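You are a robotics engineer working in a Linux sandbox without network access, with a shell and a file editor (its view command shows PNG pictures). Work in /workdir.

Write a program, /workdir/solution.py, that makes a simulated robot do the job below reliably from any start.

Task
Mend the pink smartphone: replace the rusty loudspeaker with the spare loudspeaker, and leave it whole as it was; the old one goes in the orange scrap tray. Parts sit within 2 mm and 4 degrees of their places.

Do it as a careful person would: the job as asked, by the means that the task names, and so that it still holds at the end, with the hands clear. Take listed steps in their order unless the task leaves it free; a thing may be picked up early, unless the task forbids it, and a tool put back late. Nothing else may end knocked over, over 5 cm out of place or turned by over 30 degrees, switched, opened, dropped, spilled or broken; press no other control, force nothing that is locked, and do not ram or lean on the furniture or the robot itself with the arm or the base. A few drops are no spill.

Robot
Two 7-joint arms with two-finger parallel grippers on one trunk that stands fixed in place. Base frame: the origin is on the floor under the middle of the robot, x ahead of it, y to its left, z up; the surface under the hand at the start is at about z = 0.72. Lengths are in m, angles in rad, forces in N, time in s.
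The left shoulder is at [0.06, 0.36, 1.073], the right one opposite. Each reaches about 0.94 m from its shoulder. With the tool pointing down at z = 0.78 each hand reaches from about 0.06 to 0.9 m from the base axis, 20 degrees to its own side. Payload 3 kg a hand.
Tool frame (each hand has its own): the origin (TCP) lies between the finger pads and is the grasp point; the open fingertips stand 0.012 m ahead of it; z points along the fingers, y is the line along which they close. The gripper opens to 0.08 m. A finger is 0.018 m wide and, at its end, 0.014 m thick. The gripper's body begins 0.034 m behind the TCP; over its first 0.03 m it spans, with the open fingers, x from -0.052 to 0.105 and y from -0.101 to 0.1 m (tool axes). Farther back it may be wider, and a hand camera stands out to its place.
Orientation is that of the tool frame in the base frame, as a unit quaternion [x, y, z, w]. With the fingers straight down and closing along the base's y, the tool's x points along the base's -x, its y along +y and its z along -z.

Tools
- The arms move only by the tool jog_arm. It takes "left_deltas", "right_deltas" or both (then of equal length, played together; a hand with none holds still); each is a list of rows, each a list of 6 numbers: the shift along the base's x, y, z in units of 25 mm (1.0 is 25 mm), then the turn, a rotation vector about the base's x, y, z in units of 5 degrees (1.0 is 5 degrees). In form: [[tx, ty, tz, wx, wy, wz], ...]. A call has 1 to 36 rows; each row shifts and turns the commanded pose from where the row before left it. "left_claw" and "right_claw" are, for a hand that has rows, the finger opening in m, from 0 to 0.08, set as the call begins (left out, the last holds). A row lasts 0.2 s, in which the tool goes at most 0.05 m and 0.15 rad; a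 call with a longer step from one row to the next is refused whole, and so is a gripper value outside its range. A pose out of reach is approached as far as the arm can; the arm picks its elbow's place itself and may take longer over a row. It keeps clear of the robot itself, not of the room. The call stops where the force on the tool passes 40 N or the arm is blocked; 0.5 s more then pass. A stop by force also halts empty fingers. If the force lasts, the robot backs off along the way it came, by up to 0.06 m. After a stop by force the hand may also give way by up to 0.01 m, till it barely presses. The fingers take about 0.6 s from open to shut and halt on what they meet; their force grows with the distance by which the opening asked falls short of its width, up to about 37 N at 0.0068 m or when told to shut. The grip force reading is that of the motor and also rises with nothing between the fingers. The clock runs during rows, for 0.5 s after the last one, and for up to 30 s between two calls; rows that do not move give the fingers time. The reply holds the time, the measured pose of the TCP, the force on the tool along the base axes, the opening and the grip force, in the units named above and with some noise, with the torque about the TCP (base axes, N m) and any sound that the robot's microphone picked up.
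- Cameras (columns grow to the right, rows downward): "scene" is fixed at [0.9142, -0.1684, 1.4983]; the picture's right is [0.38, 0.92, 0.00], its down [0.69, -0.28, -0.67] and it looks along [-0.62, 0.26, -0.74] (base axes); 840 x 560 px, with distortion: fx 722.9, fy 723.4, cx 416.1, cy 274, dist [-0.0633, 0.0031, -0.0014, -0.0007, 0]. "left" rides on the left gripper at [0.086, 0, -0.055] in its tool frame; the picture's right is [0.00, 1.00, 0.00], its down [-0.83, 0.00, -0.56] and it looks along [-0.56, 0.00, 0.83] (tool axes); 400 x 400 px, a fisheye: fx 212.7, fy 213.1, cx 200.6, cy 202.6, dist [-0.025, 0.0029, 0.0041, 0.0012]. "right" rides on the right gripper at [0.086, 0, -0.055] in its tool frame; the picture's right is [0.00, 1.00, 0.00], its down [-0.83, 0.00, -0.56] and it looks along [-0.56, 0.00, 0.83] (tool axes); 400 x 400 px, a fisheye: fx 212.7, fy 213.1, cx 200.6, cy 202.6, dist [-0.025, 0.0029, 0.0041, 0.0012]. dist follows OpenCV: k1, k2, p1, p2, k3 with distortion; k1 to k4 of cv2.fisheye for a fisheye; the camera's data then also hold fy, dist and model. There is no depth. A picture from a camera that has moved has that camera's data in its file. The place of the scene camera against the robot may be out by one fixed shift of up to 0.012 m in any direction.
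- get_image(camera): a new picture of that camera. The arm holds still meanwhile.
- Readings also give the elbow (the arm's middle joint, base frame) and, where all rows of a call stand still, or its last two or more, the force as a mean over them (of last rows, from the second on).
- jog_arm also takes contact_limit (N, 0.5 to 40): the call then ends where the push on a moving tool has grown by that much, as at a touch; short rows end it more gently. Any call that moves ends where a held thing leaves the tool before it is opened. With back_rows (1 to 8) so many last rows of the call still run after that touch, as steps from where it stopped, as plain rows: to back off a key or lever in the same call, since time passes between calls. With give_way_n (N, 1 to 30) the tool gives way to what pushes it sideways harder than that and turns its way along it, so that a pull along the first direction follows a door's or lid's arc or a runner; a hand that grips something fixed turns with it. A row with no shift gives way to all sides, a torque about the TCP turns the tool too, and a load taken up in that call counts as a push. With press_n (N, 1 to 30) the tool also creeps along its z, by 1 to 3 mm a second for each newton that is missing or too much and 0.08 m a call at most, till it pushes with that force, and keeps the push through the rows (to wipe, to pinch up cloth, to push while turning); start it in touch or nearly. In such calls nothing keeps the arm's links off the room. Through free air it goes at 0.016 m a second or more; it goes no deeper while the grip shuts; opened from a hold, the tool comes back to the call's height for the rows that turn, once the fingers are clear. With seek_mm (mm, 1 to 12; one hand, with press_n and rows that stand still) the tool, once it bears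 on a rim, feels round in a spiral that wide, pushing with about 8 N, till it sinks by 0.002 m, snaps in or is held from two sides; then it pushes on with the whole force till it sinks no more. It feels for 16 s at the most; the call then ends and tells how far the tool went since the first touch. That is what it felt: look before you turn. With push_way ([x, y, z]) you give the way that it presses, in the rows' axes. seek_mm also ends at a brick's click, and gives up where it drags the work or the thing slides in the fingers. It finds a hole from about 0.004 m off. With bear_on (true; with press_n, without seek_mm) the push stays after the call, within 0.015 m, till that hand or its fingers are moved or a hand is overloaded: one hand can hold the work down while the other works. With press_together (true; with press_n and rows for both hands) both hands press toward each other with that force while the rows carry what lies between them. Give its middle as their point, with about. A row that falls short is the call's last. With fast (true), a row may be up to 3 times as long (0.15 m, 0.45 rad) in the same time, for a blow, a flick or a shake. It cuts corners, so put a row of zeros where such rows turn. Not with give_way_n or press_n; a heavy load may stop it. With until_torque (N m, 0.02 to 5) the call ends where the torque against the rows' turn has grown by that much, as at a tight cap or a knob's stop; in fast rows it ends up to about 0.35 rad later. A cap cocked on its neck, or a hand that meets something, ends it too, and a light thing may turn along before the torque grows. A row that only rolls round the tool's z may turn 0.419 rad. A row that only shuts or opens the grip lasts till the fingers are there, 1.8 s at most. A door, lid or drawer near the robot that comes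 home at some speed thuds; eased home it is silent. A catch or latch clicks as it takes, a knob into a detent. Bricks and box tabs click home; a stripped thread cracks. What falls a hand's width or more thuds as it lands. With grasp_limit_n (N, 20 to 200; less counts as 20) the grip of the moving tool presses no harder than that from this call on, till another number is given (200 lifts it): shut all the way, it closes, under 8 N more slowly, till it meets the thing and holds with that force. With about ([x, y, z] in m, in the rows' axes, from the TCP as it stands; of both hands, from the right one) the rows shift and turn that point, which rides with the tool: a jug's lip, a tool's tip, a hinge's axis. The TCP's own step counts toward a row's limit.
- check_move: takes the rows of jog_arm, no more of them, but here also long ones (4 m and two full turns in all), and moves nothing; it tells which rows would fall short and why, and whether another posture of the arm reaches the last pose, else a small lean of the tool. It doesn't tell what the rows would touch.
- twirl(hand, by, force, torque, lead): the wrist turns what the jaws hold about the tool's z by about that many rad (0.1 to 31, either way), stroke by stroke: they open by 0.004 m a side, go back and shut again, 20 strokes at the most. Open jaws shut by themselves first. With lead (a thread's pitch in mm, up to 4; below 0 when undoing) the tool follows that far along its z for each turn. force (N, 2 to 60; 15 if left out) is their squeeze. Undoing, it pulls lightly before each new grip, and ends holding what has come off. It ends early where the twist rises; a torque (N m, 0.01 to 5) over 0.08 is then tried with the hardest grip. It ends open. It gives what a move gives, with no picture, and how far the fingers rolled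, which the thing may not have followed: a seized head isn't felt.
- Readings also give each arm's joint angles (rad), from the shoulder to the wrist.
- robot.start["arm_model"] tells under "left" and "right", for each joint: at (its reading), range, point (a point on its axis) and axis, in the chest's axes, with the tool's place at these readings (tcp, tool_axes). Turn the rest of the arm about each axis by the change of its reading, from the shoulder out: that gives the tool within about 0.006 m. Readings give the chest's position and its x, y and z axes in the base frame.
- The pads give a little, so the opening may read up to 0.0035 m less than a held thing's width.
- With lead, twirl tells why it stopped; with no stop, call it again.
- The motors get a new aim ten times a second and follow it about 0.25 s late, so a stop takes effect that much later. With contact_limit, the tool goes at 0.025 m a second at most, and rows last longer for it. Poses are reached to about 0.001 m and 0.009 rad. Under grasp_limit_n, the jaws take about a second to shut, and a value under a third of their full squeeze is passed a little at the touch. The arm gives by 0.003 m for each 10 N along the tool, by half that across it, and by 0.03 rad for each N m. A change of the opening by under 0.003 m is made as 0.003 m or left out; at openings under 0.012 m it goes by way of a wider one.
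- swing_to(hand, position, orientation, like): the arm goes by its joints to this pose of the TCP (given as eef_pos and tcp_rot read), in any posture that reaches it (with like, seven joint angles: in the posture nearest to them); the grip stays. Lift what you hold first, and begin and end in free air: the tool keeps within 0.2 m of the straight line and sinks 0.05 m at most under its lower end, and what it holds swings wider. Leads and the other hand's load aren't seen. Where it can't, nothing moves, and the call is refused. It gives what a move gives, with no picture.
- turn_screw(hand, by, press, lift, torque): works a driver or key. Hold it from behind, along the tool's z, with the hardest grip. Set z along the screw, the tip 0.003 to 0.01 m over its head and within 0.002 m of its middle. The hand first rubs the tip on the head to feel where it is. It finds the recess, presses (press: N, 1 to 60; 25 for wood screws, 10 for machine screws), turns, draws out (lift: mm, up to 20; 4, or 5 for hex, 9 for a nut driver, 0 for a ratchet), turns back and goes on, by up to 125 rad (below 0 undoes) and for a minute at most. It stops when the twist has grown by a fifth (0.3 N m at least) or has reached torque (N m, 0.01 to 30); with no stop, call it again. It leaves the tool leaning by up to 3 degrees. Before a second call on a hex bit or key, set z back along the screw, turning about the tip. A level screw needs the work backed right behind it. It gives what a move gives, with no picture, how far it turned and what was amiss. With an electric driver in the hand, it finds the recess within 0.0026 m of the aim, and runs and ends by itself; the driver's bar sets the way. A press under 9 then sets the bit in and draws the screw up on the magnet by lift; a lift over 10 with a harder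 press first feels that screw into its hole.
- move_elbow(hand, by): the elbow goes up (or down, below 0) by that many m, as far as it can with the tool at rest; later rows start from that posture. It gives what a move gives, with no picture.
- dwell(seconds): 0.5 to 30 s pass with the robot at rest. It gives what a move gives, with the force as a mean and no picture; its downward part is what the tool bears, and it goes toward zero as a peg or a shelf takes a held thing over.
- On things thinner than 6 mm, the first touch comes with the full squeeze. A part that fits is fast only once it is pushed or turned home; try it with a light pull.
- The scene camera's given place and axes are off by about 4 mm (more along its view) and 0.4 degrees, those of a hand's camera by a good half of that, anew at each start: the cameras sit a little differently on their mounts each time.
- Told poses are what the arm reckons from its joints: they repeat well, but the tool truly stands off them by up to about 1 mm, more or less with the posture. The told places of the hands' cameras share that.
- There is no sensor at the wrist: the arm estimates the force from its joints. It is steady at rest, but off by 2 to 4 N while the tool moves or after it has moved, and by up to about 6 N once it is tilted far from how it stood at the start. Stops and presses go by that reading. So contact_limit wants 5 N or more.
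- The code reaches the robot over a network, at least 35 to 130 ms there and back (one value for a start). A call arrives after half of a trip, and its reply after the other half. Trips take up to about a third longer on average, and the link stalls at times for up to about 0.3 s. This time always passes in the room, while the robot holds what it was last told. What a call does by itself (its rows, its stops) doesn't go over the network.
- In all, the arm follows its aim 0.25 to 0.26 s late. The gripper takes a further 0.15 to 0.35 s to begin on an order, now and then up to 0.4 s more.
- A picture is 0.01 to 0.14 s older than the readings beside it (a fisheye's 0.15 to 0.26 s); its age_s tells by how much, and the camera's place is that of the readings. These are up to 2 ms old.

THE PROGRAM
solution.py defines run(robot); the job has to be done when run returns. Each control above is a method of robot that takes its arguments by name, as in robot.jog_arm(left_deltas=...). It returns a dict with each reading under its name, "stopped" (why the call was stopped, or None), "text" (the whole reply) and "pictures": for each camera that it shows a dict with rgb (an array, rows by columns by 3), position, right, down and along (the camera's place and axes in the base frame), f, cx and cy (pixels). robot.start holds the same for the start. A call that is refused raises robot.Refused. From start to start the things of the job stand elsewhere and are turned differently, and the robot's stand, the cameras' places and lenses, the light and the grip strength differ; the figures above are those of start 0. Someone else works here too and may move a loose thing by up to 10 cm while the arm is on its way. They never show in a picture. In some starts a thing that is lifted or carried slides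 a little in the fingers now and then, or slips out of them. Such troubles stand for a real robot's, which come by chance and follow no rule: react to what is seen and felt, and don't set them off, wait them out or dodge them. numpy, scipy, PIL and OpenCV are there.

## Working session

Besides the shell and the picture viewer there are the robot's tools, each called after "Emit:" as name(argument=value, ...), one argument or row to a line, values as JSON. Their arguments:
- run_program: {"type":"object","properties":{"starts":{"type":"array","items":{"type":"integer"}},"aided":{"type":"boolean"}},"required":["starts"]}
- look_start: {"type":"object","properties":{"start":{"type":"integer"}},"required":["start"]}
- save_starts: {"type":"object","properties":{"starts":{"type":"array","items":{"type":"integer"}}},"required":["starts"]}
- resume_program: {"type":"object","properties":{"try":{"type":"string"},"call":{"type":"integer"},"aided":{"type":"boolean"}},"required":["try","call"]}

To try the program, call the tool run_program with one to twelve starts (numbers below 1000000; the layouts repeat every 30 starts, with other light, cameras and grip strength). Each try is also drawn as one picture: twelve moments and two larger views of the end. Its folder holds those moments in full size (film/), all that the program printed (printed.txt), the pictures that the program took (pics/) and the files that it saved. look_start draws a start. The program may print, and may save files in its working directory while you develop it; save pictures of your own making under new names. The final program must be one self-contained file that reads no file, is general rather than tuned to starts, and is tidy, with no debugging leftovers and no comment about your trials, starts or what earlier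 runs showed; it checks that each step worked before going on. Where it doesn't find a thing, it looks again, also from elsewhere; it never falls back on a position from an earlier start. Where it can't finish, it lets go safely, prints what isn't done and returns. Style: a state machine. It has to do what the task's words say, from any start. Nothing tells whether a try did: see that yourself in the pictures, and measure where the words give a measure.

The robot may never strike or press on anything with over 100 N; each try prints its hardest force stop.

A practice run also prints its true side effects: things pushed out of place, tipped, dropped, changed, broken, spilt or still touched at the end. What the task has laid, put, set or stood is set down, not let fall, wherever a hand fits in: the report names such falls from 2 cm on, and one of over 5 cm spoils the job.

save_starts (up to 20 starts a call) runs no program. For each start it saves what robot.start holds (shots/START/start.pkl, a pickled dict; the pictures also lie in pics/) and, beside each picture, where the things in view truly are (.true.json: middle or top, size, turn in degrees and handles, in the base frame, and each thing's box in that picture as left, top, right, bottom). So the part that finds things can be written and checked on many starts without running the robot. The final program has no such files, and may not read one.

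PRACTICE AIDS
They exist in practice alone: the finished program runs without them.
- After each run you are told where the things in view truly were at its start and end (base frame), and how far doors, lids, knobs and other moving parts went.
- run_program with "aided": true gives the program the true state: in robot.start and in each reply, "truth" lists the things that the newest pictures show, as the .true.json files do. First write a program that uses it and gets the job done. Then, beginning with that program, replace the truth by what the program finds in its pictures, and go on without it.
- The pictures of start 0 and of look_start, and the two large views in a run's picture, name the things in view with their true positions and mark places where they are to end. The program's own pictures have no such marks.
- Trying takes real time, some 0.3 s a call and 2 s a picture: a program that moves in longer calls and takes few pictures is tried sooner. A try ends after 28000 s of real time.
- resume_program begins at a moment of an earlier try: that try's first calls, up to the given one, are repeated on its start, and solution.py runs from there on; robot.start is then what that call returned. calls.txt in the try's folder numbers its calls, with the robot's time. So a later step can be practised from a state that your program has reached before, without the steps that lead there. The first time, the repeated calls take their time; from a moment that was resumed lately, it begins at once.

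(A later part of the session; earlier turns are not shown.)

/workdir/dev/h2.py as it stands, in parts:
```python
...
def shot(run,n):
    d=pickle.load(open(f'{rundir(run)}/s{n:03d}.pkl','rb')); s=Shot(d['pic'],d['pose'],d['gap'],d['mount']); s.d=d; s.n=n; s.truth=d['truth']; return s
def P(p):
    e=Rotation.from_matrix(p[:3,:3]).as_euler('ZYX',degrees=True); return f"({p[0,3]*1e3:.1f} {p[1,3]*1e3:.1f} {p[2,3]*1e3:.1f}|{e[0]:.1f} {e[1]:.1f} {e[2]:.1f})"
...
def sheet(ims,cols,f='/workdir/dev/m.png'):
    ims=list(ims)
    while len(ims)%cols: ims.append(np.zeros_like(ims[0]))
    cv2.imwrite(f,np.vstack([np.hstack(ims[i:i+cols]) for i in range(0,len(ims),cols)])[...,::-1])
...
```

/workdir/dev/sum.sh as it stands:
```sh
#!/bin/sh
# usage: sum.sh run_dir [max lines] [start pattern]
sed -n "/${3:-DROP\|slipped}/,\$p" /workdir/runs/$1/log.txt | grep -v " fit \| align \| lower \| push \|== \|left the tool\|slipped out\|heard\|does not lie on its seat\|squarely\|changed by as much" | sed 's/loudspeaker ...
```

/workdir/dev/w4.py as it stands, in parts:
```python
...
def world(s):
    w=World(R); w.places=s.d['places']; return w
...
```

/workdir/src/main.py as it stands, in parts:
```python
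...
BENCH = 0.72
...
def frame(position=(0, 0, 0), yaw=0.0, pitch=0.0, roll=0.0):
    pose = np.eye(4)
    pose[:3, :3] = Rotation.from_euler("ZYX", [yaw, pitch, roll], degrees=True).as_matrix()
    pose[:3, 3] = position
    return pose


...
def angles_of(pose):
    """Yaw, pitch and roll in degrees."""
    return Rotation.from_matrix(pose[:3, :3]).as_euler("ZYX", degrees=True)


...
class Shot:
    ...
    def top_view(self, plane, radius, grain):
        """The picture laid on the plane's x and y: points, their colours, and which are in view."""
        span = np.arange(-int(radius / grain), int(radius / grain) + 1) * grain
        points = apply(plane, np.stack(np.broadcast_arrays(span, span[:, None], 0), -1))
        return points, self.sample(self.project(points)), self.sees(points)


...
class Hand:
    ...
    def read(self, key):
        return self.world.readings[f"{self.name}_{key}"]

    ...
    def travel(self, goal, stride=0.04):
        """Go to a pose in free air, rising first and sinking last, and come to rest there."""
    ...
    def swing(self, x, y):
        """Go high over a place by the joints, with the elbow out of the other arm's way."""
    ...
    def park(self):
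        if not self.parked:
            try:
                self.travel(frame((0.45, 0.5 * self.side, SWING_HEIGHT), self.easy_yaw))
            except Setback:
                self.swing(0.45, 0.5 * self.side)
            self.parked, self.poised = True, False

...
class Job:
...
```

```bash
cd /workdir && dev/sum.sh 025_start3 60 "DROP in 'bring the spare"; cat dev/inject_drag.py; cat dev/trace.py; cat dev/build.sh
```

```text
 DROP in 'bring the spare' at [ 13. -121. 46.]
[290 400s] tumbled spare (411.5 -208.4 722.1|175.6 -1.0 178.1) t178 0.85 truth [0.412, -0.209, 0.723] 176.0 t180
[313 452s] tumbled spare (412.1 -208.5 722.2|176.8 0.2 179.3) t179 0.96 truth [0.412, -0.209, 0.723] 176.0 t180
[316 483s] spot (-128.0 -148.0 0.0|-0.0 0.0 0.0)
[334 510s] tumbled spare (411.8 -208.5 721.8|176.8 -0.3 178.5) t178 0.97 truth [0.412, -0.209, 0.723] 176.0 t180
 FORCED drag
[345 553s] ! stop row 1 (right hand): the force on the tool passed its limit at 40 N (the readings are from after the stop); the commanded p
[365 582s] tumbled spare (343.7 -194.1 723.1|174.1 0.5 171.3) t171 0.97 truth [0.344, -0.194, 0.723] 175.0 t180
[365 582s] take spare (343.7 -194.1 733.5|84.1 0.0 0.0) 0.05 False truth [0.344, -0.194, 0.723] 175.0 t180
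look at the spare: the right hand did not get to its place
looking for the spare : the right hand did not get to its place
pick up the spare: the right hand did not get to its place
looking for the spare : the right hand did not get to its place
press the spare: the right hand did not get to its place
looking for the spare : the right hand did not get to its place
look at the spare: the right hand did not get to its place
looking for the spare : the right hand did not get to its place
pick up the spare: the right hand did not get to its place
looking for the spare : the right hand did not get to its place
press the spare: the right hand did not get to its place
look at the spare: the right hand did not get to its place
looking for the spare : the right hand did not get to its place
pick up the spare: the right hand did not get to its place
looking for the spare : the right hand did not get to its place
press the spare: the right hand did not get to its place
look at the spare: the right hand did not get to its place
looking for the spare : the right hand did not get to its place
pick up the spare: the right hand did not get to its place
looking for the spare : the right hand did not get to its place
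press the spare: the right hand did not get to its place
look at the spare: the right hand did not get to its place
looking for the spare : the right hand did not get to its place
pick up the spare: the right hand did not get to its place
looking for the spare : the right hand did not get to its place
press the spare: the right hand did not get to its place
look at the spare: the right hand did not get to its place
looking for the spare : the right hand did not get to its place
pick up the spare: the right hand did not get to its place
looking for the spare : the right hand did not get to its place
press the spare: the right hand did not get to its place
[566 979s] ! stop row 1 (right hand): the arm was blocked (arm near the robot's body); the commanded pose is now the measured one"]
looking for the spare : the right hand did not get to its place
look at the spare: the right hand did not get to its place
looking for the spare : the right hand did not get to its place
pick up the spare: the right hand did not get to its place
looking for the spare : the right hand did not get to its place
press the spare: the right hand did not get to its place
looking for the spare : the right hand did not get to its place
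look at the spare: the right hand did not get to its place
looking for the spare : the right hand did not get to its place
pick up the spare: the right hand did not get to its place
looking for the spare : the right hand did not get to its place
press the spare: the right hand did not get to its place
look at the spare: the right hand did not get to its place
looking for the spare : the right hand did not get to its place
pick up the spare: the right hand did not get to its place
press the spare: the right hand did not get to its place
look at the spare: the right hand did not get to its place
looking for the spare : the right hand did not get to its place
pick up the spare: the right hand did not get to its place


# ======================= dev fault injection =======================
def _inject(plan):
    import random
    st = {'job': None, 'rng': None, 'left': dict(plan)}
    init = Job.__init__
    def init2(self, robot):
        init(self, robot); st['job'] = self
        st['rng'] = random.Random(int(sum(robot.start['left_eef_pos']) * 1e4 + sum(robot.start['right_eef_pos']) * 1e5) + SEED)
    Job.__init__ = init2
    carry = Hand.carry_over
    def carry2(self, pose):
        state = st['job'].state
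        here = self.pose @ self.load.in_hand if self.load else None
        if st['left'].get(state, 0) > 0 and self.load and tilt_of(here) < 10 and norm((pose - here)[:2, 3]) > 0.03:
            st['left'][state] -= 1
            f = st['rng'].uniform(*RANGE.get(state, (0.1, 0.9)))
            way = (pose - here)[:3, 3] * (1, 1, 0); step = way / norm(way) * 0.02
            mid = frame(here[:3, 3] * (1, 1, 0) + (0, 0, BENCH) + f * way - 0.5 * step, yaw_of(here) + f * wrap(yaw_of(pose) - yaw_of(here)))
            carry(self, mid)
            rel = (inv(st['job'].holder) @ self.pose @ self.load.in_hand)[:3, 3] * 1e3
            print(f"  DROP in '{state}' at {rel.round()}")
            self.jog([[*step, 0, 0, 0]] * 2 + [[0] * 6] * 2, **{f"{self.name}_claw": 0.08})
        carry(self, pose)
    Hand.carry_over = carry2
SEED = 0
RANGE = {'scrap the rusty one': (0.45, 0.9), 'bring the spare': (0.3, 0.85)}
_inject({'lay the cover down': 1, 'scrap the rusty one': 1, 'bring the spare': 1, 'bring the cover': 1})
TAIL = 1
_untried = Job.untried_grips
_forced = Counter()
def _untried2(self, piece):
    if self.state.startswith(('pick up', 'regain')) and _forced[piece] == 0:
        _forced[piece] = 1; print('  FORCED drag'); return []
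    return _untried(self, piece)
Job.untried_grips = _untried2


# ======================= dev instrumentation =======================
def _instrument():
    import sys, pickle, time, functools
    g = globals(); T = {'n': 0, 'job': None, 'truth': {}}
    np.set_printoptions(suppress=True, linewidth=200)
    def P(p):
        e = Rotation.from_matrix(p[:3, :3]).as_euler('ZYX', degrees=True)
        return f"({p[0,3]*1e3:.1f} {p[1,3]*1e3:.1f} {p[2,3]*1e3:.1f}|{e[0]:.1f} {e[1]:.1f} {e[2]:.1f})"
    NAMES = {'back cover': 'pink back cover', 'phone': 'pink back cover', 'scrap tray': 'orange scrap tray'}
    def tr(thing):
        for k, t in T['truth'].items():
            if k == NAMES.get(thing.name, thing.name) or (thing.name.startswith('rusty') and 'loudspeaker' in k and 'spare' not in k and 'rest' not in k):
                return f" truth {t['centre']} {t.get('yaw', 0) + 90} t{t.get('tilt')}"
        return ''
    def log(*a):
        j = T['job']; print(f"[{T['n']} {j.world.readings['time']:.0f}s]", *a)
    call = World.call
    def call2(self, control, **kw):
        r = call(self, control, **kw); T['n'] += 1
        for t in r.get('truth') or []:
            if 'centre' in t: T['truth'][t['name']] = t
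        ex = [l[:140] for l in r['text'].split('\n') if l and not l.startswith(('left', 'right', 'chest', 'time', 'stops so far'))]
        if control != 'get_image' and ex: log('   !', control, [k for k in kw if k.endswith('deltas')], ex)
        return r
    World.call = call2
    look = Hand.look
    def look2(self):
        s = look(self); s.n = T['n']
        pickle.dump(dict(pic=s.lens, pose=s.hand_pose, gap=self.read('finger_gap'), mount=self.mount.copy(), state=T['job'].state, truth=dict(T['truth']),
                         places=dict(T['job'].places), in_hand=self.load.in_hand if self.load else None), open(f"s{T['n']:03d}.pkl", 'wb'))
        return s
    Hand.look = look2
    fit0 = g['fit']
    def fit2(shots, thing, pose, axes=LEVEL, *a, **k):
        p, q = fit0(shots, thing, pose, axes, *a, **k)
        log('  fit', thing.name, [s.n for s in shots], ''.join(map(str, axes)), P(p), 'd', P(inv(pose) @ p), f'q={q:.2f}' + tr(thing), (shots[0].mount * 1e3).round(1) if k.get('calibrate') else '')
        return p, q
    g['fit'] = fit2
    spot0 = g['bare_spot']
    def spot2(s, h, w):
        p = spot0(s, h, w); log('  spot', P(inv(h) @ p)); return p
    g['bare_spot'] = spot2
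    tumbled0 = g['locate_tumbled']
    def tumbled2(shots, piece, place, ground):
        p = tumbled0(shots, piece, place, ground)
        log('  tumbled', piece.name, [s.n for s in shots], 'none' if p is None else f"{P(p @ frame((0, 0, .00275)))} t{tilt_of(p):.0f} {agreement(shots, piece, p[None], ground, .0012)[0]:.2f}", tr(piece))
        return p
    g['locate_tumbled'] = tumbled2
    take0 = Job.take
    def take2(self, hand, piece, pose, grip):
        log('  take', piece.name, P(pose), 'grip', P(grip.pose), grip.width, grip.square, tr(piece)); return take0(self, hand, piece, pose, grip)
    Job.take = take2
    def wrap_hand(name):
        f = getattr(Hand, name)
        def w(self, *a, **k):
            r = f(self, *a, **k)
            goal = 'err ' + P(inv(a[0]) @ self.pose) if a and isinstance(a[0], np.ndarray) and a[0].shape == (4, 4) else ''
            log('  ', self.name, name, P(self.pose), goal, 'F', self.read('force'), 'gap', self.read('finger_gap'), r if r is not None else '', np.round(self.read('joint angles'), 1) if name in ('push', 'swing') else '')
            return r
        setattr(Hand, name, w)
    for n in g.get('TRACE', ('lower', 'push', 'align')): wrap_hand(n)
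    init = Job.__init__
    def init2(self, robot): init(self, robot); T['job'] = self
    Job.__init__ = init2
    def named(n, f):
        def w(job, thing): log('==', n, f'cpu {time.process_time():.0f}'); return f(job, thing)
        return w
    for n, (f, *rest) in list(STATES.items()): STATES[n] = (named(n, f), *rest)
    run0 = g['run']
    def run2(robot):
        out = sys.stdout; sys.stdout = open('log.txt', 'w', buffering=1)
        try: run0(robot)
        finally:
            sys.stdout = out
            print(''.join([l for l in open('log.txt') if not l.startswith('[')][-g.get('TAIL', 4):]), end='')
    g['run'] = run2
_instrument()
#!/bin/sh
cd /workdir; cat src/main.py "$@" dev/trace.py > solution.py; python3 -m py_compile solution.py && echo built
```

```bash
cd /workdir && sed -n '/FORCED drag/,$p' runs/025_start3/log.txt | cut -c1-220 | head -50; grep -n "3[4-9][0-9] " runs/025_start3/calls.txt | sed -n 1,5p | cut -c1-200
```

```text
  FORCED drag
[112 167s]    left lower (402.1 -8.6 795.6|-89.4 -0.0 0.2) err (0.3 0.1 0.1|0.1 -0.0 0.2) F [1.3, 0.3, 0.7] gap 0.0 0.000139757868585777 
[119 172s]    left push (402.0 -9.0 785.5|-89.4 -0.0 0.2)  F [0.7, -0.7, 0.2] gap 0.0 False [-0.5  1.2  1.2  2.2 -1.4  1.1  0.1]
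[127 181s]   fit back cover [125, 127] 012345 (402.1 -9.9 749.0|-0.1 1.6 -20.4) d (1.7 5.5 -5.0|-8.1 1.6 -20.4) q=0.87 truth [0.402, -0.008, 0.753] 0.0 t20 
[127 181s]   fit back cover [125, 127] 01235 (402.0 -10.2 748.9|0.5 0.2 -20.0) d (-0.0 -0.3 -0.3|0.6 -0.0 0.4) q=0.90 truth [0.402, -0.008, 0.753] 0.0 t20 
[127 181s]   take back cover (402.0 -10.2 748.9|0.5 0.2 -20.0) grip (402.2 -29.5 769.0|-89.5 0.0 0.0) 0.06 False  truth [0.402, -0.008, 0.753] 0.0 t20
[133 191s]    left align (401.7 -29.3 794.0|-89.4 0.2 0.5) err (-0.2 -0.5 0.0|0.1 0.2 0.5) F [1.1, 0.0, -0.4] gap 0.0691  
[134 193s]    left lower (401.5 -29.8 768.2|-89.4 0.2 0.5) err (0.3 -0.7 -0.8|0.1 0.2 0.5) F [0.1, -0.2, 0.5] gap 0.0691 -0.0008000000000000229 
[135 195s] == lay the cover down cpu 14
[139 204s]    left lower (400.1 216.1 734.7|-90.0 20.0 0.0) err (-1.1 0.2 2.8|-0.0 0.0 0.0) F [-1.6, 3.5, 8.4] gap 0.0594 0.0030343207414219586 
[141 208s] == check the laid cover cpu 14
[146 213s]   fit back cover [144, 146] 012345 (397.5 243.3 719.6|-0.1 -0.5 0.1) d (-0.6 -1.8 -2.4|-0.1 -0.5 0.1) q=0.99 truth [0.398, 0.243, 0.724] 0.0 t0 
[146 213s]   fit back cover [144, 146] 0125 (397.5 243.3 719.6|-0.1 0.0 0.0) d (0.0 0.0 -0.0|-0.0 0.0 0.0) q=0.98 truth [0.398, 0.243, 0.724] 0.0 t0 
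[146 213s] == unclip the rusty one cpu 16
[154 226s]   fit phone [152, 154] 015 (399.9 -79.5 720.0|0.3 0.0 0.0) d (-0.1 -3.4 0.0|0.3 0.0 0.0) q=0.99 truth [0.398, 0.243, 0.724] 0.0 t0 
[157 228s]   fit phone [157] 015 (400.3 -79.9 720.0|0.4 0.0 0.0) d (0.3 -0.5 0.0|0.1 0.0 0.0) q=1.00 truth [0.398, 0.243, 0.724] 0.0 t0 
[160 233s]    left align (399.9 -37.2 768.4|-89.6 -20.2 0.1) err (-0.3 0.2 -0.0|0.1 -0.2 0.1) F [0.1, -1.5, -0.5] gap 0.068  
[161 235s]    left lower (399.6 -38.1 750.5|-89.6 -20.2 0.1) err (0.6 -0.1 -0.2|0.1 -0.2 0.1) F [0.5, -0.2, 0.0] gap 0.068 0.0 
[168 240s]    left push (399.9 -38.0 748.5|-89.6 -20.3 0.0)  F [0.0, 3.6, 21.8] gap 0.068 True [-0.5  1.3  1.1  2.2 -1.7  0.7  0.2]
[168 240s]   take rusty loudspeaker (400.2 -129.5 754.0|0.3 0.0 0.0) grip (400.2 -129.5 768.5|90.3 0.0 0.0) 0.05 True  truth [0.4, -0.13, 0.757] 0.0 t0
[171 245s]   fit rusty loudspeaker [171] 015 (400.2 -129.2 754.0|-0.3 0.0 0.0) d (0.0 0.2 0.0|-0.6 0.0 0.0) q=1.00 truth [0.4, -0.13, 0.757] 0.0 t0 
[175 250s]    right align (400.3 -130.1 793.2|89.8 -0.1 -0.2) err (-0.9 -0.1 -0.3|0.1 -0.1 -0.2) F [0.8, -0.2, 1.0] gap 0.059  
[176 252s]    right lower (399.8 -130.1 769.1|89.8 -0.1 -0.2) err (-0.9 0.4 0.6|0.1 -0.1 -0.2) F [2.2, -1.5, 0.3] gap 0.059 0.0006000000000000449 
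[179 256s]    ! jog_arm ['right_deltas'] ['heard: pop']
[188 269s] == scrap the rusty one cpu 17
  DROP in 'scrap the rusty one' at [-13.  57.  46.]
scrap the rusty one: the rusty loudspeaker slipped out of the fingers
[191 274s] == check the tray cpu 17
[196 277s]   fit rusty loudspeaker [194, 196] 012345 (377.2 39.2 719.3|-6.8 0.7 -0.6) d (-0.8 0.5 -2.7|1.2 0.7 -0.6) q=0.97 truth [0.377, 0.039, 0.723] -7.0 t0 
[196 277s]   fit rusty loudspeaker [194, 196] 0125 (377.3 39.2 719.4|-7.1 0.0 0.0) d (0.0 0.0 0.1|-0.2 0.0 0.0) q=0.97 truth [0.377, 0.039, 0.723] -7.0 t0 
[201 282s]   fit rusty loudspeaker [199, 201] 012345 (376.9 39.9 718.8|-6.8 0.2 1.4) d (-0.5 0.6 -3.2|1.2 0.2 1.4) q=1.00 truth [0.377, 0.039, 0.723] -7.0 t0 
[201 282s]   fit rusty loudspeaker [199, 201] 0125 (376.9 39.7 719.0|-6.8 0.0 0.0) d (0.0 -0.2 0.2|-0.0 0.0 0.0) q=1.00 truth [0.377, 0.039, 0.723] -7.0 t0 
[205 286s]   fit scrap tray [203, 205] 015 (369.9 101.4 720.0|0.1 0.0 0.0) d (0.2 0.9 0.0|0.1 0.0 0.0) q=0.92 truth [0.37, 0.101, 0.732] 0.0 t0 
check the tray: the rusty loudspeaker is not in the tray
[205 286s] == regain the rusty one cpu 19
[209 289s]   fit rusty loudspeaker [207, 209] 012345 (377.2 39.3 720.1|-6.4 1.4 1.8) d (0.3 0.9 -1.9|1.6 1.4 1.8) q=1.00 truth [0.377, 0.039, 0.723] -7.0 t0 
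[209 289s]   fit rusty loudspeaker [207, 209] 0125 (377.3 39.0 720.3|-6.8 0.0 0.0) d (0.1 -0.2 0.1|-0.4 0.0 0.0) q=1.00 truth [0.377, 0.039, 0.723] -7.0 t0 
  FORCED drag
[212 298s]    right lower (377.8 39.1 741.2|83.1 0.2 -0.0) err (0.1 -0.5 -1.1|-0.1 0.2 -0.0) F [0.5, 0.1, 1.8] gap 0.0 -0.0010535166031209187 
[217 302s]    right push (378.3 39.1 737.5|83.1 0.2 -0.0)  F [-0.1, -2.7, 11.2] gap 0.0 True [-0.4  1.4  1.2  2.2 -1.7  1.2  0.3]
[225 311s]   fit rusty loudspeaker [223, 225] 012345 (405.5 39.6 719.9|-6.7 0.6 -1.4) d (0.7 0.3 -2.1|1.3 0.6 -1.4) q=1.00 truth [0.406, 0.039, 0.723] -7.0 t0 
[225 311s]   fit rusty loudspeaker [223, 225] 0125 (405.6 39.7 719.9|-7.0 0.0 0.0) d (0.0 0.1 0.1|-0.2 0.0 0.0) q=0.99 truth [0.406, 0.039, 0.723] -7.0 t0 
[225 311s]   take rusty loudspeaker (405.6 39.7 720.0|-7.0 0.0 0.0) grip (405.6 39.7 734.5|83.0 0.0 0.0) 0.05 True  truth [0.406, 0.039, 0.723] -7.0 t0
[227 314s]   fit rusty loudspeaker [227] 015 (405.8 39.9 720.0|-7.2 0.0 0.0) d (0.2 0.1 0.0|-0.2 0.0 0.0) q=0.94 truth [0.406, 0.039, 0.723] -7.0 t0 
[230 318s]    right align (405.6 39.5 780.3|82.6 -0.2 0.0) err (-0.4 0.1 0.3|-0.2 -0.2 0.0) F [-0.2, -0.2, 1.2] gap 0.059  
[231 321s]    right lower (405.4 40.3 734.4|82.6 -0.2 0.0) err (0.4 0.4 -0.1|-0.2 -0.2 0.0) F [1.2, 0.3, 0.8] gap 0.059 -9.999999999987796e-05 
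[232 323s] == scrap the rusty one cpu 22
[235 326s]   fit scrap tray [235] 015 (369.8 101.9 720.0|0.1 0.0 0.0) d (-0.1 0.5 0.0|-0.0 0.0 0.0) q=0.77 truth [0.37, 0.101, 0.732] 0.0 t0 
[237 330s]    right lower (370.8 101.9 738.5|90.2 0.4 0.1) err (0.1 -0.9 0.1|0.0 0.4 0.1) F [0.7, 0.2, 2.0] gap 0.0486 0.00010121434904053483 
[239 334s] == check the tray cpu 22
340:340 549.0 s jog_arm
341:341 549.7 s jog_arm
342:342 550.5 s jog_arm
343:343 551.2 s jog_arm
344:344 552.0 s jog_arm
```

```bash
cd /workdir && awk '/^\[33[4-9] |^\[3[4-9][0-9] |^\[4[0-1][0-9] /{p=1} p' runs/025_start3/log.txt | cut -c1-220 | head -50
```

```text
[334 510s]   tumbled spare loudspeaker [327, 329, 331, 334] (411.8 -208.5 721.8|176.8 -0.3 178.5) t178 0.97  truth [0.412, -0.209, 0.723] 176.0 t180
  FORCED drag
[338 548s]    right lower (411.9 -208.2 742.2|86.6 0.0 0.0) err (0.3 -0.1 0.7|-0.2 0.0 0.0) F [0.5, -0.3, 1.6] gap 0.0 0.0007125305786788161 
[345 553s]    ! jog_arm ['right_deltas'] ['stopped in row 1 (right hand): the force on the tool passed its limit at 40 N (the readings are from after the stop); the commanded pose is ']
[345 553s]    right push (411.8 -207.7 732.3|86.5 0.0 0.0)  F [-1.5, 0.7, 3.1] gap 0.0068 True [-1.8 -0.6  2.5  2.6  1.4  0.4 -2.1]
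[352 562s]   fit spare loudspeaker [350, 352] 012345 (382.4 -205.3 708.6|-174.2 -50.7 166.5) d (-0.5 2.9 16.1|-7.1 50.6 -11.1) q=0.28 truth [0.344, -0.194, 0.723] 175.0 t180 
[352 562s]   fit spare loudspeaker [350, 352] 012345 (382.4 -204.8 708.6|-171.3 -50.8 164.2) d (-0.0 0.5 0.0|-1.8 0.5 -0.1) q=0.28 truth [0.344, -0.194, 0.723] 175.0 t180 
[365 582s]   tumbled spare loudspeaker [358, 360, 362, 365] (343.7 -194.1 723.1|174.1 0.5 171.3) t171 0.97  truth [0.344, -0.194, 0.723] 175.0 t180
[365 582s]   take spare loudspeaker (343.7 -194.5 725.8|174.1 0.5 171.3) grip (343.7 -194.1 733.5|84.1 0.0 0.0) 0.05 False  truth [0.344, -0.194, 0.723] 175.0 t180
[371 620s]    right align (343.8 -194.1 780.4|84.4 0.2 -0.0) err (-0.0 -0.1 0.4|0.3 0.2 -0.0) F [1.0, -0.2, 2.3] gap 0.059  
[372 623s]    right lower (343.7 -193.9 733.2|84.4 0.2 -0.0) err (0.2 0.1 -0.3|0.3 0.2 -0.0) F [2.1, 0.3, 2.0] gap 0.059 -0.00029999999999996696 
[373 625s] == right the spare cpu 156
[376 631s]    right lower (272.2 -226.0 734.3|89.7 8.7 -0.3) err (-0.4 -0.3 1.2|-0.4 -0.3 -0.2) F [1.2, 1.8, 3.2] gap 0.0486 0.001251213064424217 
[378 634s] == measure for the spare cpu 156
[384 641s]   fit phone [382, 384] 015 (400.0 -79.5 720.0|0.1 0.0 0.0) d (0.2 6.1 0.0|0.1 0.0 0.0) q=0.96 truth [0.398, 0.243, 0.724] 0.0 t0 
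[384 641s] == look at the spare cpu 157
[389 645s]   fit spare loudspeaker [387, 389] 012345 (273.7 -229.7 737.3|-180.0 0.6 179.2) d (-1.7 -1.9 -10.2|-0.3 0.2 -0.8) q=0.29 truth [0.272, -0.227, 0.723] 180.0 t180 
[389 645s]   fit spare loudspeaker [387, 389] 01235 (273.8 -229.7 737.3|180.0 -0.0 179.2) d (-0.1 0.0 -0.0|0.1 -0.0 0.1) q=0.29 truth [0.272, -0.227, 0.723] 180.0 t180 
look at the spare: the right hand did not get to its place
[394 657s] == find room to right the spare cpu 160
[394 657s] == pick up the spare cpu 160
looking for the spare loudspeaker: the right hand did not get to its place
pick up the spare: the right hand did not get to its place
[400 674s] == press the spare cpu 160
looking for the spare loudspeaker: the right hand did not get to its place
press the spare: the right hand did not get to its place
[407 687s] == measure for the spare cpu 161
[414 698s]   fit phone [412, 414] 015 (399.7 -79.5 720.0|0.1 0.0 0.0) d (-0.3 3.0 0.0|0.1 0.0 0.0) q=0.96 truth [0.398, 0.243, 0.724] 0.0 t0 
[414 698s] == look at the spare cpu 161
looking for the spare loudspeaker: the right hand did not get to its place
look at the spare: the right hand did not get to its place
[418 707s] == find room to right the spare cpu 161
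[418 707s] == pick up the spare cpu 161
looking for the spare loudspeaker: the right hand did not get to its place
pick up the spare: the right hand did not get to its place
[424 720s] == press the spare cpu 161
looking for the spare loudspeaker: the right hand did not get to its place
press the spare: the right hand did not get to its place
[431 732s] == measure for the spare cpu 162
[438 742s]   fit phone [436, 438] 015 (399.9 -79.4 720.0|0.1 0.0 0.0) d (0.2 6.1 0.0|0.1 0.0 0.0) q=0.97 truth [0.398, 0.243, 0.724] 0.0 t0 
[438 742s] == look at the spare cpu 163
[443 748s]   fit spare loudspeaker [441, 443] 012345 (274.1 -229.8 738.5|-178.9 -2.3 -178.4) d (-2.0 -2.0 -11.5|-1.3 3.1 1.6) q=0.30 truth [0.272, -0.227, 0.723] 180.0 t180 
[443 748s]   fit spare loudspeaker [441, 443] 01235 (273.7 -229.8 737.9|-179.8 0.0 179.7) d (0.3 0.0 0.6|0.9 0.0 -1.8) q=0.29 truth [0.272, -0.227, 0.723] 180.0 t180 
look at the spare: the right hand did not get to its place
[448 759s] == find room to right the spare cpu 165
[448 759s] == pick up the spare cpu 165
looking for the spare loudspeaker: the right hand did not get to its place
pick up the spare: the right hand did not get to its place
[457 779s] == press the spare cpu 166
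looking for the spare loudspeaker: the right hand did not get to its place
```

```bash
cd /workdir && for r in runs/025_*; do echo $r; grep -A6 "FORCED" $r/log.txt | grep -v "012345" | cut -c1-200 | grep "push\|truth\|stopped" | sed 's/\[[-0-9. ]*\]$//; s/loudspeaker//; s/ d (.*) q/ q/' ; grep -B3 FORCED $r/log.txt | grep -o "truth.*" | uniq; done
```

```text
runs/025_start12
[111 159s]    left push (549.7 -5.7 793.9|-86.6 -0.2 -0.0)  F [-2.4, 0.0, -0.6] gap 0.0 False 
[119 168s]   fit back cover [117, 119] 01235 (549.9 -7.2 748.6|-0.3 0.2 -25.6) q=0.86 truth [0.55, -0.006, 0.752] 0.0 t25 
[119 168s]   take back cover (549.9 -7.2 748.6|-0.3 0.2 -25.6) grip (549.9 -5.7 760.2|-90.3 0.0 0.0) 0.06 False  truth [0.55, -0.006, 0.752] 0.0 t25
[211 292s]    right push (525.6 44.1 737.6|92.9 0.0 -0.2)  F [2.2, 0.6, 11.0] gap 0.0 True 
[219 302s]   fit rusty  [217, 219] 0125 (554.3 43.3 718.9|2.8 0.0 0.0) q=0.97 truth [0.555, 0.044, 0.723] 3.0 t0 
[219 302s]   take rusty  (554.3 43.3 720.0|2.8 0.0 0.0) grip (554.3 43.3 734.5|92.8 0.0 0.0) 0.05 True  truth [0.555, 0.044, 0.723] 3.0 t0
[221 304s]   fit rusty  [221] 015 (554.5 42.8 720.0|2.8 0.0 0.0) q=0.94 truth [0.555, 0.044, 0.723] 3.0 t0 
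truth [0.55, -0.006, 0.752] 0.0 t25 
truth [0.526, 0.044, 0.723] 3.0 t0 
runs/025_start18
[110 161s]    left push (393.2 136.5 774.0|-95.8 0.0 0.0)  F [0.0, -0.4, 0.7] gap 0.0 False 
[118 170s]   take back cover (393.0 135.7 749.2|-5.7 -6.9 -7.7) grip (391.4 136.3 762.7|-95.7 0.0 6.9) 0.06 False  truth [0.393, 0.137, 0.753] -7.0 t10
truth [0.393, 0.137, 0.753] -7.0 t10 
runs/025_start3
[119 172s]    left push (402.0 -9.0 785.5|-89.4 -0.0 0.2)  F [0.7, -0.7, 0.2] gap 0.0 False 
[127 181s]   fit back cover [125, 127] 01235 (402.0 -10.2 748.9|0.5 0.2 -20.0) q=0.90 truth [0.402, -0.008, 0.753] 0.0 t20 
[127 181s]   take back cover (402.0 -10.2 748.9|0.5 0.2 -20.0) grip (402.2 -29.5 769.0|-89.5 0.0 0.0) 0.06 False  truth [0.402, -0.008, 0.753] 0.0 t20
[217 302s]    right push (378.3 39.1 737.5|83.1 0.2 -0.0)  F [-0.1, -2.7, 11.2] gap 0.0 True 
[225 311s]   fit rusty  [223, 225] 0125 (405.6 39.7 719.9|-7.0 0.0 0.0) q=0.99 truth [0.406, 0.039, 0.723] -7.0 t0 
[225 311s]   take rusty  (405.6 39.7 720.0|-7.0 0.0 0.0) grip (405.6 39.7 734.5|83.0 0.0 0.0) 0.05 True  truth [0.406, 0.039, 0.723] -7.0 t0
[227 314s]   fit rusty  [227] 015 (405.8 39.9 720.0|-7.2 0.0 0.0) q=0.94 truth [0.406, 0.039, 0.723] -7.0 t0 
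[345 553s]    ! jog_arm ['right_deltas'] ['stopped in row 1 (right hand): the force on the tool passed its limit at 40 N (the readings are from after the stop); the commanded pose is ']
[345 553s]    right push (411.8 -207.7 732.3|86.5 0.0 0.0)  F [-1.5, 0.7, 3.1] gap 0.0068 True 
[365 582s]   tumbled spare  [358, 360, 362, 365] (343.7 -194.1 723.1|174.1 0.5 171.3) t171 0.97  truth [0.344, -0.194, 0.723] 175.0 t180
truth [0.402, -0.008, 0.753] 0.0 t20 
truth [0.377, 0.039, 0.723] -7.0 t0 
truth [0.412, -0.209, 0.723] 176.0 t180 
truth [0.412, -0.209, 0.723] 176.0 t180
runs/025_start7
[110 162s]    left push (498.5 157.7 772.6|-88.4 0.2 0.0)  F [-0.7, 0.9, 1.2] gap 0.0 False 
[118 171s]   take back cover (498.3 157.3 748.2|1.6 -6.4 -6.5) grip (496.8 157.7 762.9|-88.4 0.0 6.4) 0.06 True  truth [0.498, 0.158, 0.752] 1.0 t10
[121 175s]   fit back cover [121] 015 (498.7 157.3 748.3|1.6 -6.4 -6.5) q=0.91 truth [0.498, 0.158, 0.752] 1.0 t10 
[210 290s]    right push (478.2 131.2 737.5|91.6 0.2 -0.1)  F [-1.7, -1.2, 6.9] gap 0.0 True 
[218 300s]   fit rusty  [216, 218] 0125 (505.9 130.6 720.2|1.4 0.0 0.0) q=0.97 truth [0.506, 0.132, 0.723] 2.0 t0 
[218 300s]   take rusty  (505.9 130.6 720.2|1.4 0.0 0.0) grip (505.9 130.6 734.7|91.4 0.0 0.0) 0.05 True  truth [0.506, 0.132, 0.723] 2.0 t0
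[220 302s]   fit rusty  [220] 015 (506.2 130.7 720.2|1.0 0.0 0.0) q=0.94 truth [0.506, 0.132, 0.723] 2.0 t0 
[302 409s]    right push (467.8 -69.7 751.5|75.2 -0.2 0.0)  F [-1.3, -2.3, 8.5] gap 0.0 True 
[303 411s]    ! jog_arm ['right_deltas'] ['stopped in row 7 (right hand): the force on the tool passed its limit at 40 N (the readings are from after the stop); the commanded pose is ']
[310 419s]   fit spare  [308, 310] 0125 (443.6 -80.6 719.5|-28.2 0.0 0.0) q=0.98 truth [0.444, -0.08, 0.723] -28.0 t0 
[310 419s]   take spare  (443.6 -80.6 720.0|-28.2 0.0 0.0) grip (443.6 -80.6 734.5|61.8 0.0 0.0) 0.05 True  truth [0.444, -0.08, 0.723] -28.0 t0
truth [0.498, 0.158, 0.752] 1.0 t10 
truth [0.478, 0.132, 0.723] 2.0 t0 
truth [0.467, -0.069, 0.737] -15.0 t0 
```

```bash
cd /workdir && cat dev/h2.py; ls runs/025_start3 | head -80 | tr '\n' ' '; grep -n "spot" runs/02[345]*/log.txt | cut -c1-120
```

```text
import sys,pickle,glob,os; sys.path.insert(0,'/workdir/src')
from main import *
np.set_printoptions(suppress=True,linewidth=200)
THINGS=dict(closed=CLOSED_PHONE,open=OPEN_PHONE,tray=TRAY,cover=COVER,spare=SPARE,rusty=RUSTY)
def rundir(r): return r if '/' in r else glob.glob(f'/workdir/runs/{r}*')[0]
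def shot(run,n):
    d=pickle.load(open(f'{rundir(run)}/s{n:03d}.pkl','rb')); s=Shot(d['pic'],d['pose'],d['gap'],d['mount']); s.d=d; s.n=n; s.truth=d['truth']; return s
def P(p):
    e=Rotation.from_matrix(p[:3,:3]).as_euler('ZYX',degrees=True); return f"({p[0,3]*1e3:.1f} {p[1,3]*1e3:.1f} {p[2,3]*1e3:.1f}|{e[0]:.1f} {e[1]:.1f} {e[2]:.1f})"
def draw(s,thing=None,pose=None,scale=1,reach=3):
    im=cv2.resize(s.lens['rgb'],None,fx=scale,fy=scale,interpolation=cv2.INTER_CUBIC).copy()
    if thing:
        e=find_edges(s,thing,pose,reach); m=misses(s,pose,e) if len(e) else []
        for r,mi in zip(e,m):
            p=(s.project(apply(pose,r[:3]))+.5)*scale-.5
            cv2.circle(im,(int(round(p[0])),int(round(p[1]))),1,(0,255,0) if abs(mi)<1 and r[7]>.5 else (255,0,0),-1)
    cv2.putText(im,str(s.n),(4,14),0,.5,(0,255,255)); return im
def sheet(ims,cols,f='/workdir/dev/m.png'):
    ims=list(ims)
    while len(ims)%cols: ims.append(np.zeros_like(ims[0]))
    cv2.imwrite(f,np.vstack([np.hstack(ims[i:i+cols]) for i in range(0,len(ims),cols)])[...,::-1])
def old_shot(run,name):
    d=pickle.load(open(f'{run}/{name}.pkl','rb')); L=d['last']; mounts,_=pickle.load(open(run+'/cal.pk','rb'))
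    h=min(('left','right'),key=lambda h:norm(np.array(L[h+'_eef_pos'])-d['pic']['position']))
    T=frame(L[h+'_eef_pos']); T[:3,:3]=Rotation.from_quat(L[h+'_tcp_rot']).as_matrix()
    s=Shot(d['pic'],T@FLIP,L[h+'_finger_gap'],mounts[h]); s.truth={t['name']:t for t in d['truth'] or [] if 'centre' in t}; s.n=name; return s
OLD_RUNS=['/workdir/runs/013_start9']+sorted(glob.glob('/workdir/runs/014_*'))
if __name__=='__main__':
    sc=float(sys.argv[2]); sheet([draw(shot(sys.argv[1],int(n)),scale=sc) for n in sys.argv[4:]],int(sys.argv[3]))
calls.txt film film.png log.txt pics printed.txt s005.pkl s008.pkl s011.pkl s013.pkl s015.pkl s018.pkl s024.pkl s026.pkl s028.pkl s031.pkl s034.pkl s037.pkl s039.pkl s042.pkl s047.pkl s049.pkl s052.pkl s067.pkl s091.pkl s093.pkl s096.pkl s099.pkl s101.pkl s104.pkl s107.pkl s109.pkl s125.pkl s127.pkl s144.pkl s146.pkl s152.pkl s154.pkl s157.pkl s171.pkl s194.pkl s196.pkl s199.pkl s201.pkl s203.pkl s205.pkl s207.pkl s209.pkl s223.pkl s225.pkl s227.pkl s235.pkl s242.pkl s244.pkl s246.pkl s248.pkl s251.pkl s253.pkl s256.pkl s259.pkl s261.pkl s264.pkl s275.pkl s277.pkl s280.pkl s283.pkl s285.pkl s287.pkl s290.pkl s293.pkl s295.pkl s298.pkl s300.pkl s303.pkl s306.pkl s308.pkl s310.pkl s313.pkl s316.pkl s319.pkl runs/023_start11/log.txt:9:[42 67s]   spot (0.0 324.0 0.0|0.0 0.0 0.0)
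runs/023_start11/log.txt:74:[196 275s]   spot (-128.0 -152.0 0.0|-0.0 0.0 0.0)
runs/023_start11/log.txt:93:[228 326s]   spot (-128.0 -152.0 0.0|-0.0 0.0 0.0)
runs/023_start13/log.txt:9:[42 69s]   spot (-0.0 320.0 0.0|-0.0 0.0 0.0)
runs/023_start13/log.txt:81:[238 407s]   spot (-128.0 -256.0 0.0|0.0 0.0 0.0)
runs/023_start13/log.txt:100:[294 540s]   spot (-128.0 -44.0 0.0|0.0 0.0 0.0)
runs/023_start13/log.txt:118:[350 676s]   spot (-136.0 -276.0 0.0|0.0 0.0 0.0)
runs/023_start13/log.txt:136:[408 815s]   spot (-128.0 -44.0 0.0|-0.0 0.0 0.0)
runs/023_start13/log.txt:154:[466 952s]   spot (-128.0 -256.0 0.0|-0.0 0.0 0.0)
runs/023_start13/log.txt:176:[537 1138s]   spot (-128.0 -256.0 0.0|-0.0 0.0 0.0)
runs/023_start13/log.txt:195:[638 1396s]   spot (-128.0 -256.0 0.0|0.0 0.0 0.0)
runs/023_start13/log.txt:214:[739 1654s]   spot (-128.0 -256.0 0.0|-0.0 0.0 0.0)
runs/023_start13/log.txt:233:[840 1910s]   spot (-128.0 -256.0 0.0|0.0 0.0 0.0)
runs/023_start13/log.txt:252:[941 2167s]   spot (-128.0 -256.0 0.0|0.0 0.0 0.0)
runs/023_start13/log.txt:271:[1042 2424s]   spot (-128.0 -256.0 0.0|-0.0 0.0 0.0)
runs/023_start15/log.txt:9:[42 68s]   spot (0.0 320.0 0.0|-0.0 0.0 0.0)
runs/023_start15/log.txt:87:[228 311s]   spot (-128.0 -156.0 0.0|0.0 0.0 0.0)
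runs/023_start16/log.txt:9:[42 71s]   spot (0.0 320.0 0.0|-0.0 0.0 0.0)
runs/023_start16/log.txt:31:[100 153s]   spot (0.0 412.0 0.0|0.0 0.0 0.0)
runs/023_start17/log.txt:9:[41 68s]   spot (0.0 320.0 0.0|-0.0 0.0 0.0)
runs/023_start17/log.txt:76:[238 411s]   spot (-128.0 -172.0 0.0|0.0 0.0 0.0)
runs/023_start17/log.txt:111:[301 504s]   spot (-128.0 -204.0 0.0|0.0 0.0 0.0)
runs/023_start6/log.txt:9:[42 73s]   spot (-0.0 328.0 0.0|-0.0 0.0 0.0)
runs/023_start6/log.txt:98:[293 541s]   spot (-128.0 -68.0 0.0|0.0 0.0 0.0)
runs/023_start6/log.txt:121:[362 709s]   spot (-128.0 -68.0 0.0|-0.0 0.0 0.0)
runs/023_start6/log.txt:144:[433 879s]   spot (-128.0 -68.0 0.0|-0.0 0.0 0.0)
runs/023_start6/log.txt:167:[503 1054s]   spot (-128.0 -68.0 0.0|-0.0 0.0 0.0)
runs/023_start6/log.txt:190:[572 1228s]   spot (-128.0 -68.0 0.0|-0.0 0.0 0.0)
runs/023_start6/log.txt:212:[641 1404s]   spot (-128.0 -68.0 0.0|0.0 0.0 0.0)
runs/023_start6/log.txt:235:[712 1579s]   spot (-128.0 -68.0 0.0|0.0 0.0 0.0)
runs/023_start6/log.txt:258:[782 1756s]   spot (-128.0 -68.0 0.0|0.0 0.0 0.0)
runs/023_start6/log.txt:281:[853 1926s]   spot (-128.0 -68.0 0.0|0.0 0.0 0.0)
runs/023_start6/log.txt:304:[923 2102s]   spot (-128.0 -68.0 0.0|0.0 0.0 0.0)
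runs/023_start6/log.txt:327:[993 2278s]   spot (-128.0 -68.0 0.0|0.0 0.0 0.0)
runs/024_start13/log.txt:9:[42 70s]   spot (-0.0 320.0 0.0|0.0 0.0 0.0)
runs/024_start13/log.txt:29:[95 142s]   spot (0.0 320.0 0.0|-0.0 0.0 0.0)
runs/024_start13/log.txt:120:[325 629s]   spot (-128.0 -252.0 0.0|0.0 0.0 0.0)
runs/024_start16/log.txt:9:[42 70s]   spot (0.0 320.0 0.0|-0.0 0.0 0.0)
runs/024_start16/log.txt:29:[93 143s]   spot (0.0 324.0 0.0|-0.0 0.0 0.0)
runs/024_start16/log.txt:122:[300 486s]   spot (-128.0 -248.0 0.0|-0.0 0.0 0.0)
runs/024_start16/log.txt:191:[468 871s]   spot (-128.0 -248.0 0.0|0.0 0.0 0.0)
runs/024_start16/log.txt:250:[581 1031s]   spot (-96.0 332.0 0.0|0.0 0.0 0.0)
runs/024_start18/log.txt:9:[42 69s]   spot (-0.0 320.0 0.0|0.0 0.0 0.0)
runs/024_start18/log.txt:29:[96 141s]   spot (0.0 320.0 0.0|0.0 0.0 0.0)
runs/024_start18/log.txt:98:[243 373s]   spot (-128.0 -156.0 0.0|0.0 0.0 0.0)
runs/024_start18/log.txt:118:[273 421s]   spot (-128.0 -156.0 0.0|0.0 0.0 0.0)
runs/024_start18/log.txt:138:[303 469s]   spot (-128.0 -156.0 0.0|-0.0 0.0 0.0)
runs/024_start18/log.txt:158:[333 518s]   spot (-128.0 -156.0 0.0|0.0 0.0 0.0)
runs/024_start18/log.txt:178:[363 566s]   spot (-128.0 -156.0 0.0|0.0 0.0 0.0)
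runs/024_start18/log.txt:198:[395 617s]   spot (-128.0 -156.0 0.0|0.0 0.0 0.0)
runs/024_start18/log.txt:218:[425 667s]   spot (-128.0 -156.0 0.0|0.0 0.0 0.0)
runs/024_start18/log.txt:238:[457 718s]   spot (-128.0 -156.0 0.0|-0.0 0.0 0.0)
runs/024_start18/log.txt:258:[489 768s]   spot (-128.0 -156.0 0.0|0.0 0.0 0.0)
runs/024_start18/log.txt:278:[521 819s]   spot (-128.0 -156.0 0.0|-0.0 0.0 0.0)
runs/024_start18/log.txt:298:[553 870s]   spot (-128.0 -156.0 0.0|0.0 0.0 0.0)
runs/024_start19/log.txt:9:[42 71s]   spot (-0.0 320.0 0.0|0.0 0.0 0.0)
runs/024_start19/log.txt:29:[94 146s]   spot (-96.0 332.0 0.0|-0.0 0.0 0.0)
runs/024_start19/log.txt:102:[262 414s]   spot (-128.0 -148.0 0.0|0.0 0.0 0.0)
runs/024_start19/log.txt:162:[387 625s]   spot (0.0 320.0 0.0|-0.0 0.0 0.0)
runs/024_start6/log.txt:9:[42 72s]   spot (0.0 324.0 0.0|-0.0 0.0 0.0)
runs/024_start6/log.txt:29:[95 145s]   spot (-0.0 324.0 0.0|-0.0 0.0 0.0)
runs/024_start6/log.txt:143:[330 448s]   spot (0.0 396.0 0.0|0.0 0.0 0.0)
runs/025_start12/log.txt:9:[42 69s]   spot (0.0 320.0 0.0|0.0 0.0 0.0)
runs/025_start12/log.txt:29:[95 139s]   spot (0.0 324.0 0.0|-0.0 0.0 0.0)
runs/025_start18/log.txt:9:[42 71s]   spot (-0.0 320.0 0.0|0.0 0.0 0.0)
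runs/025_start18/log.txt:29:[95 142s]   spot (0.0 320.0 0.0|0.0 0.0 0.0)
runs/025_start18/log.txt:130:[313 416s]   spot (0.0 320.0 0.0|0.0 0.0 0.0)
runs/025_start3/log.txt:9:[42 68s]   spot (0.0 324.0 0.0|0.0 0.0 0.0)
runs/025_start3/log.txt:33:[104 153s]   spot (0.0 320.0 0.0|-0.0 0.0 0.0)
runs/025_start3/log.txt:116:[316 483s]   spot (-128.0 -148.0 0.0|-0.0 0.0 0.0)
runs/025_start7/log.txt:9:[42 70s]   spot (0.0 324.0 0.0|0.0 0.0 0.0)
runs/025_start7/log.txt:29:[95 142s]   spot (0.0 324.0 0.0|-0.0 0.0 0.0)
runs/025_start7/log.txt:114:[290 391s]   spot (-128.0 -76.0 0.0|-0.0 0.0 0.0)
runs/025_start7/log.txt:229:[495 660s]   spot (-24.0 412.0 0.0|0.0 0.0 0.0)
```

```bash
cd /workdir/dev && cat > w9.py <<'E'
from h2 import *
ims=[]
for run,n in (('025_start3',316),('025_start7',290),('024_start19',262)):
    s=shot(run,n); holder=s.d['places']['phone']
    pts,col,seen=s.top_view(frame((0.5,0,BENCH)),0.5,0.002)
    im=(col*seen[...,None]).astype(np.uint8)
    im=np.ascontiguousarray(im.transpose(1,0,2)[::-1,::-1])
    for x in (0.3,0.4,0.5,0.6,0.7):
        r=int(250-(x-0.5)/0.002); cv2.line(im,(0,r),(20,r),(0,255,255)); cv2.putText(im,str(x),(22,r),0,.4,(0,255,255))
    ims.append(im[60:440]); print(P(holder))
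sheet(ims,3)
E
python3 w9.py
```

```text
(399.8 -79.6 720.0|0.0 0.0 0.0)
(500.7 19.6 720.0|-0.4 0.0 0.0)
(449.6 -30.4 720.0|-0.2 0.0 0.0)
```

View /workdir/dev/m.png

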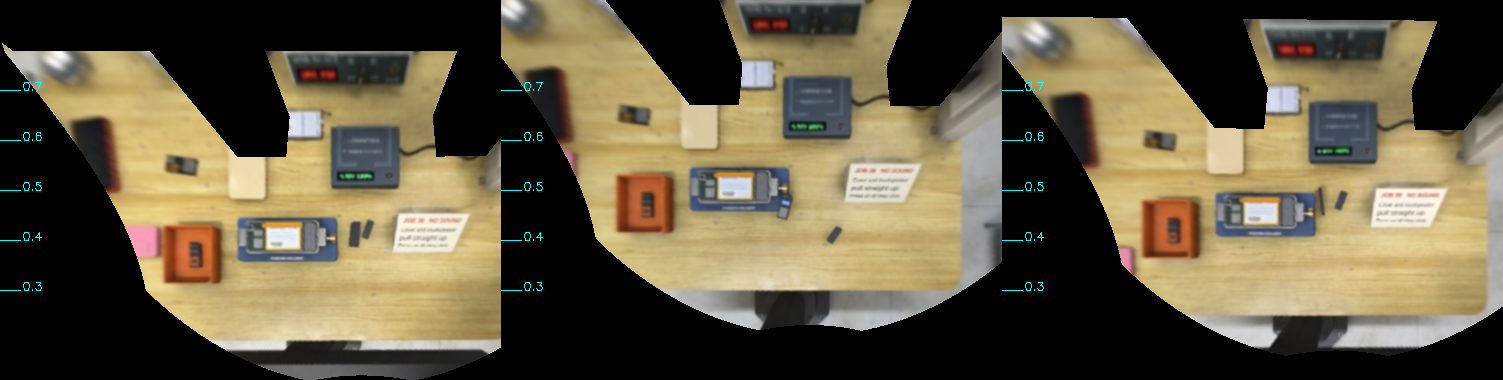

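```bash
cd /workdir && cat > dev/x_reach.py <<'E'


def run(robot):
    job = Job(robot); hand = job.hands[0]
    job.hands[1].park()
    for y in (-0.23, -0.12):
      for x in (0.27, 0.305, 0.34):
        hand.swing(0.40, -0.32)
        res = []
        place = (x, y)
        views = [frame((x, y + 0.07, BENCH + 0.08), 90), frame((x, y, BENCH + 0.08), 90), frame((x, y, BENCH + 0.15), 0, 10)]
        v = [frame((*place[:2], BENCH + 0.11), hand.easy_yaw * turn) for turn in (-0.8, 0, 1)]
        views += v + [v[-1] @ frame((0.09, 0, -0.02)), frame((x, y, BENCH + 0.09), 90, -35), frame((x, y, BENCH + 0.09), 90, 52)]
        for view in views:
            try:
                hand.travel(view); res.append('ok')
            except Setback:
                d = inv(view) @ hand.pose
                res.append(f"FAIL {norm(d[:3,3])*1e3:.0f}mm {np.round(angles_of(d))} {np.round(hand.read('joint angles'),1)} " + ' '.join(l[:90] for l in job.world.readings['text'].split('\n') if not l.startswith(('left','right','chest','time','stops so'))))
        print(x, y, res)
E
cat src/main.py dev/x_reach.py > solution.py
```

```text
(no output)
```

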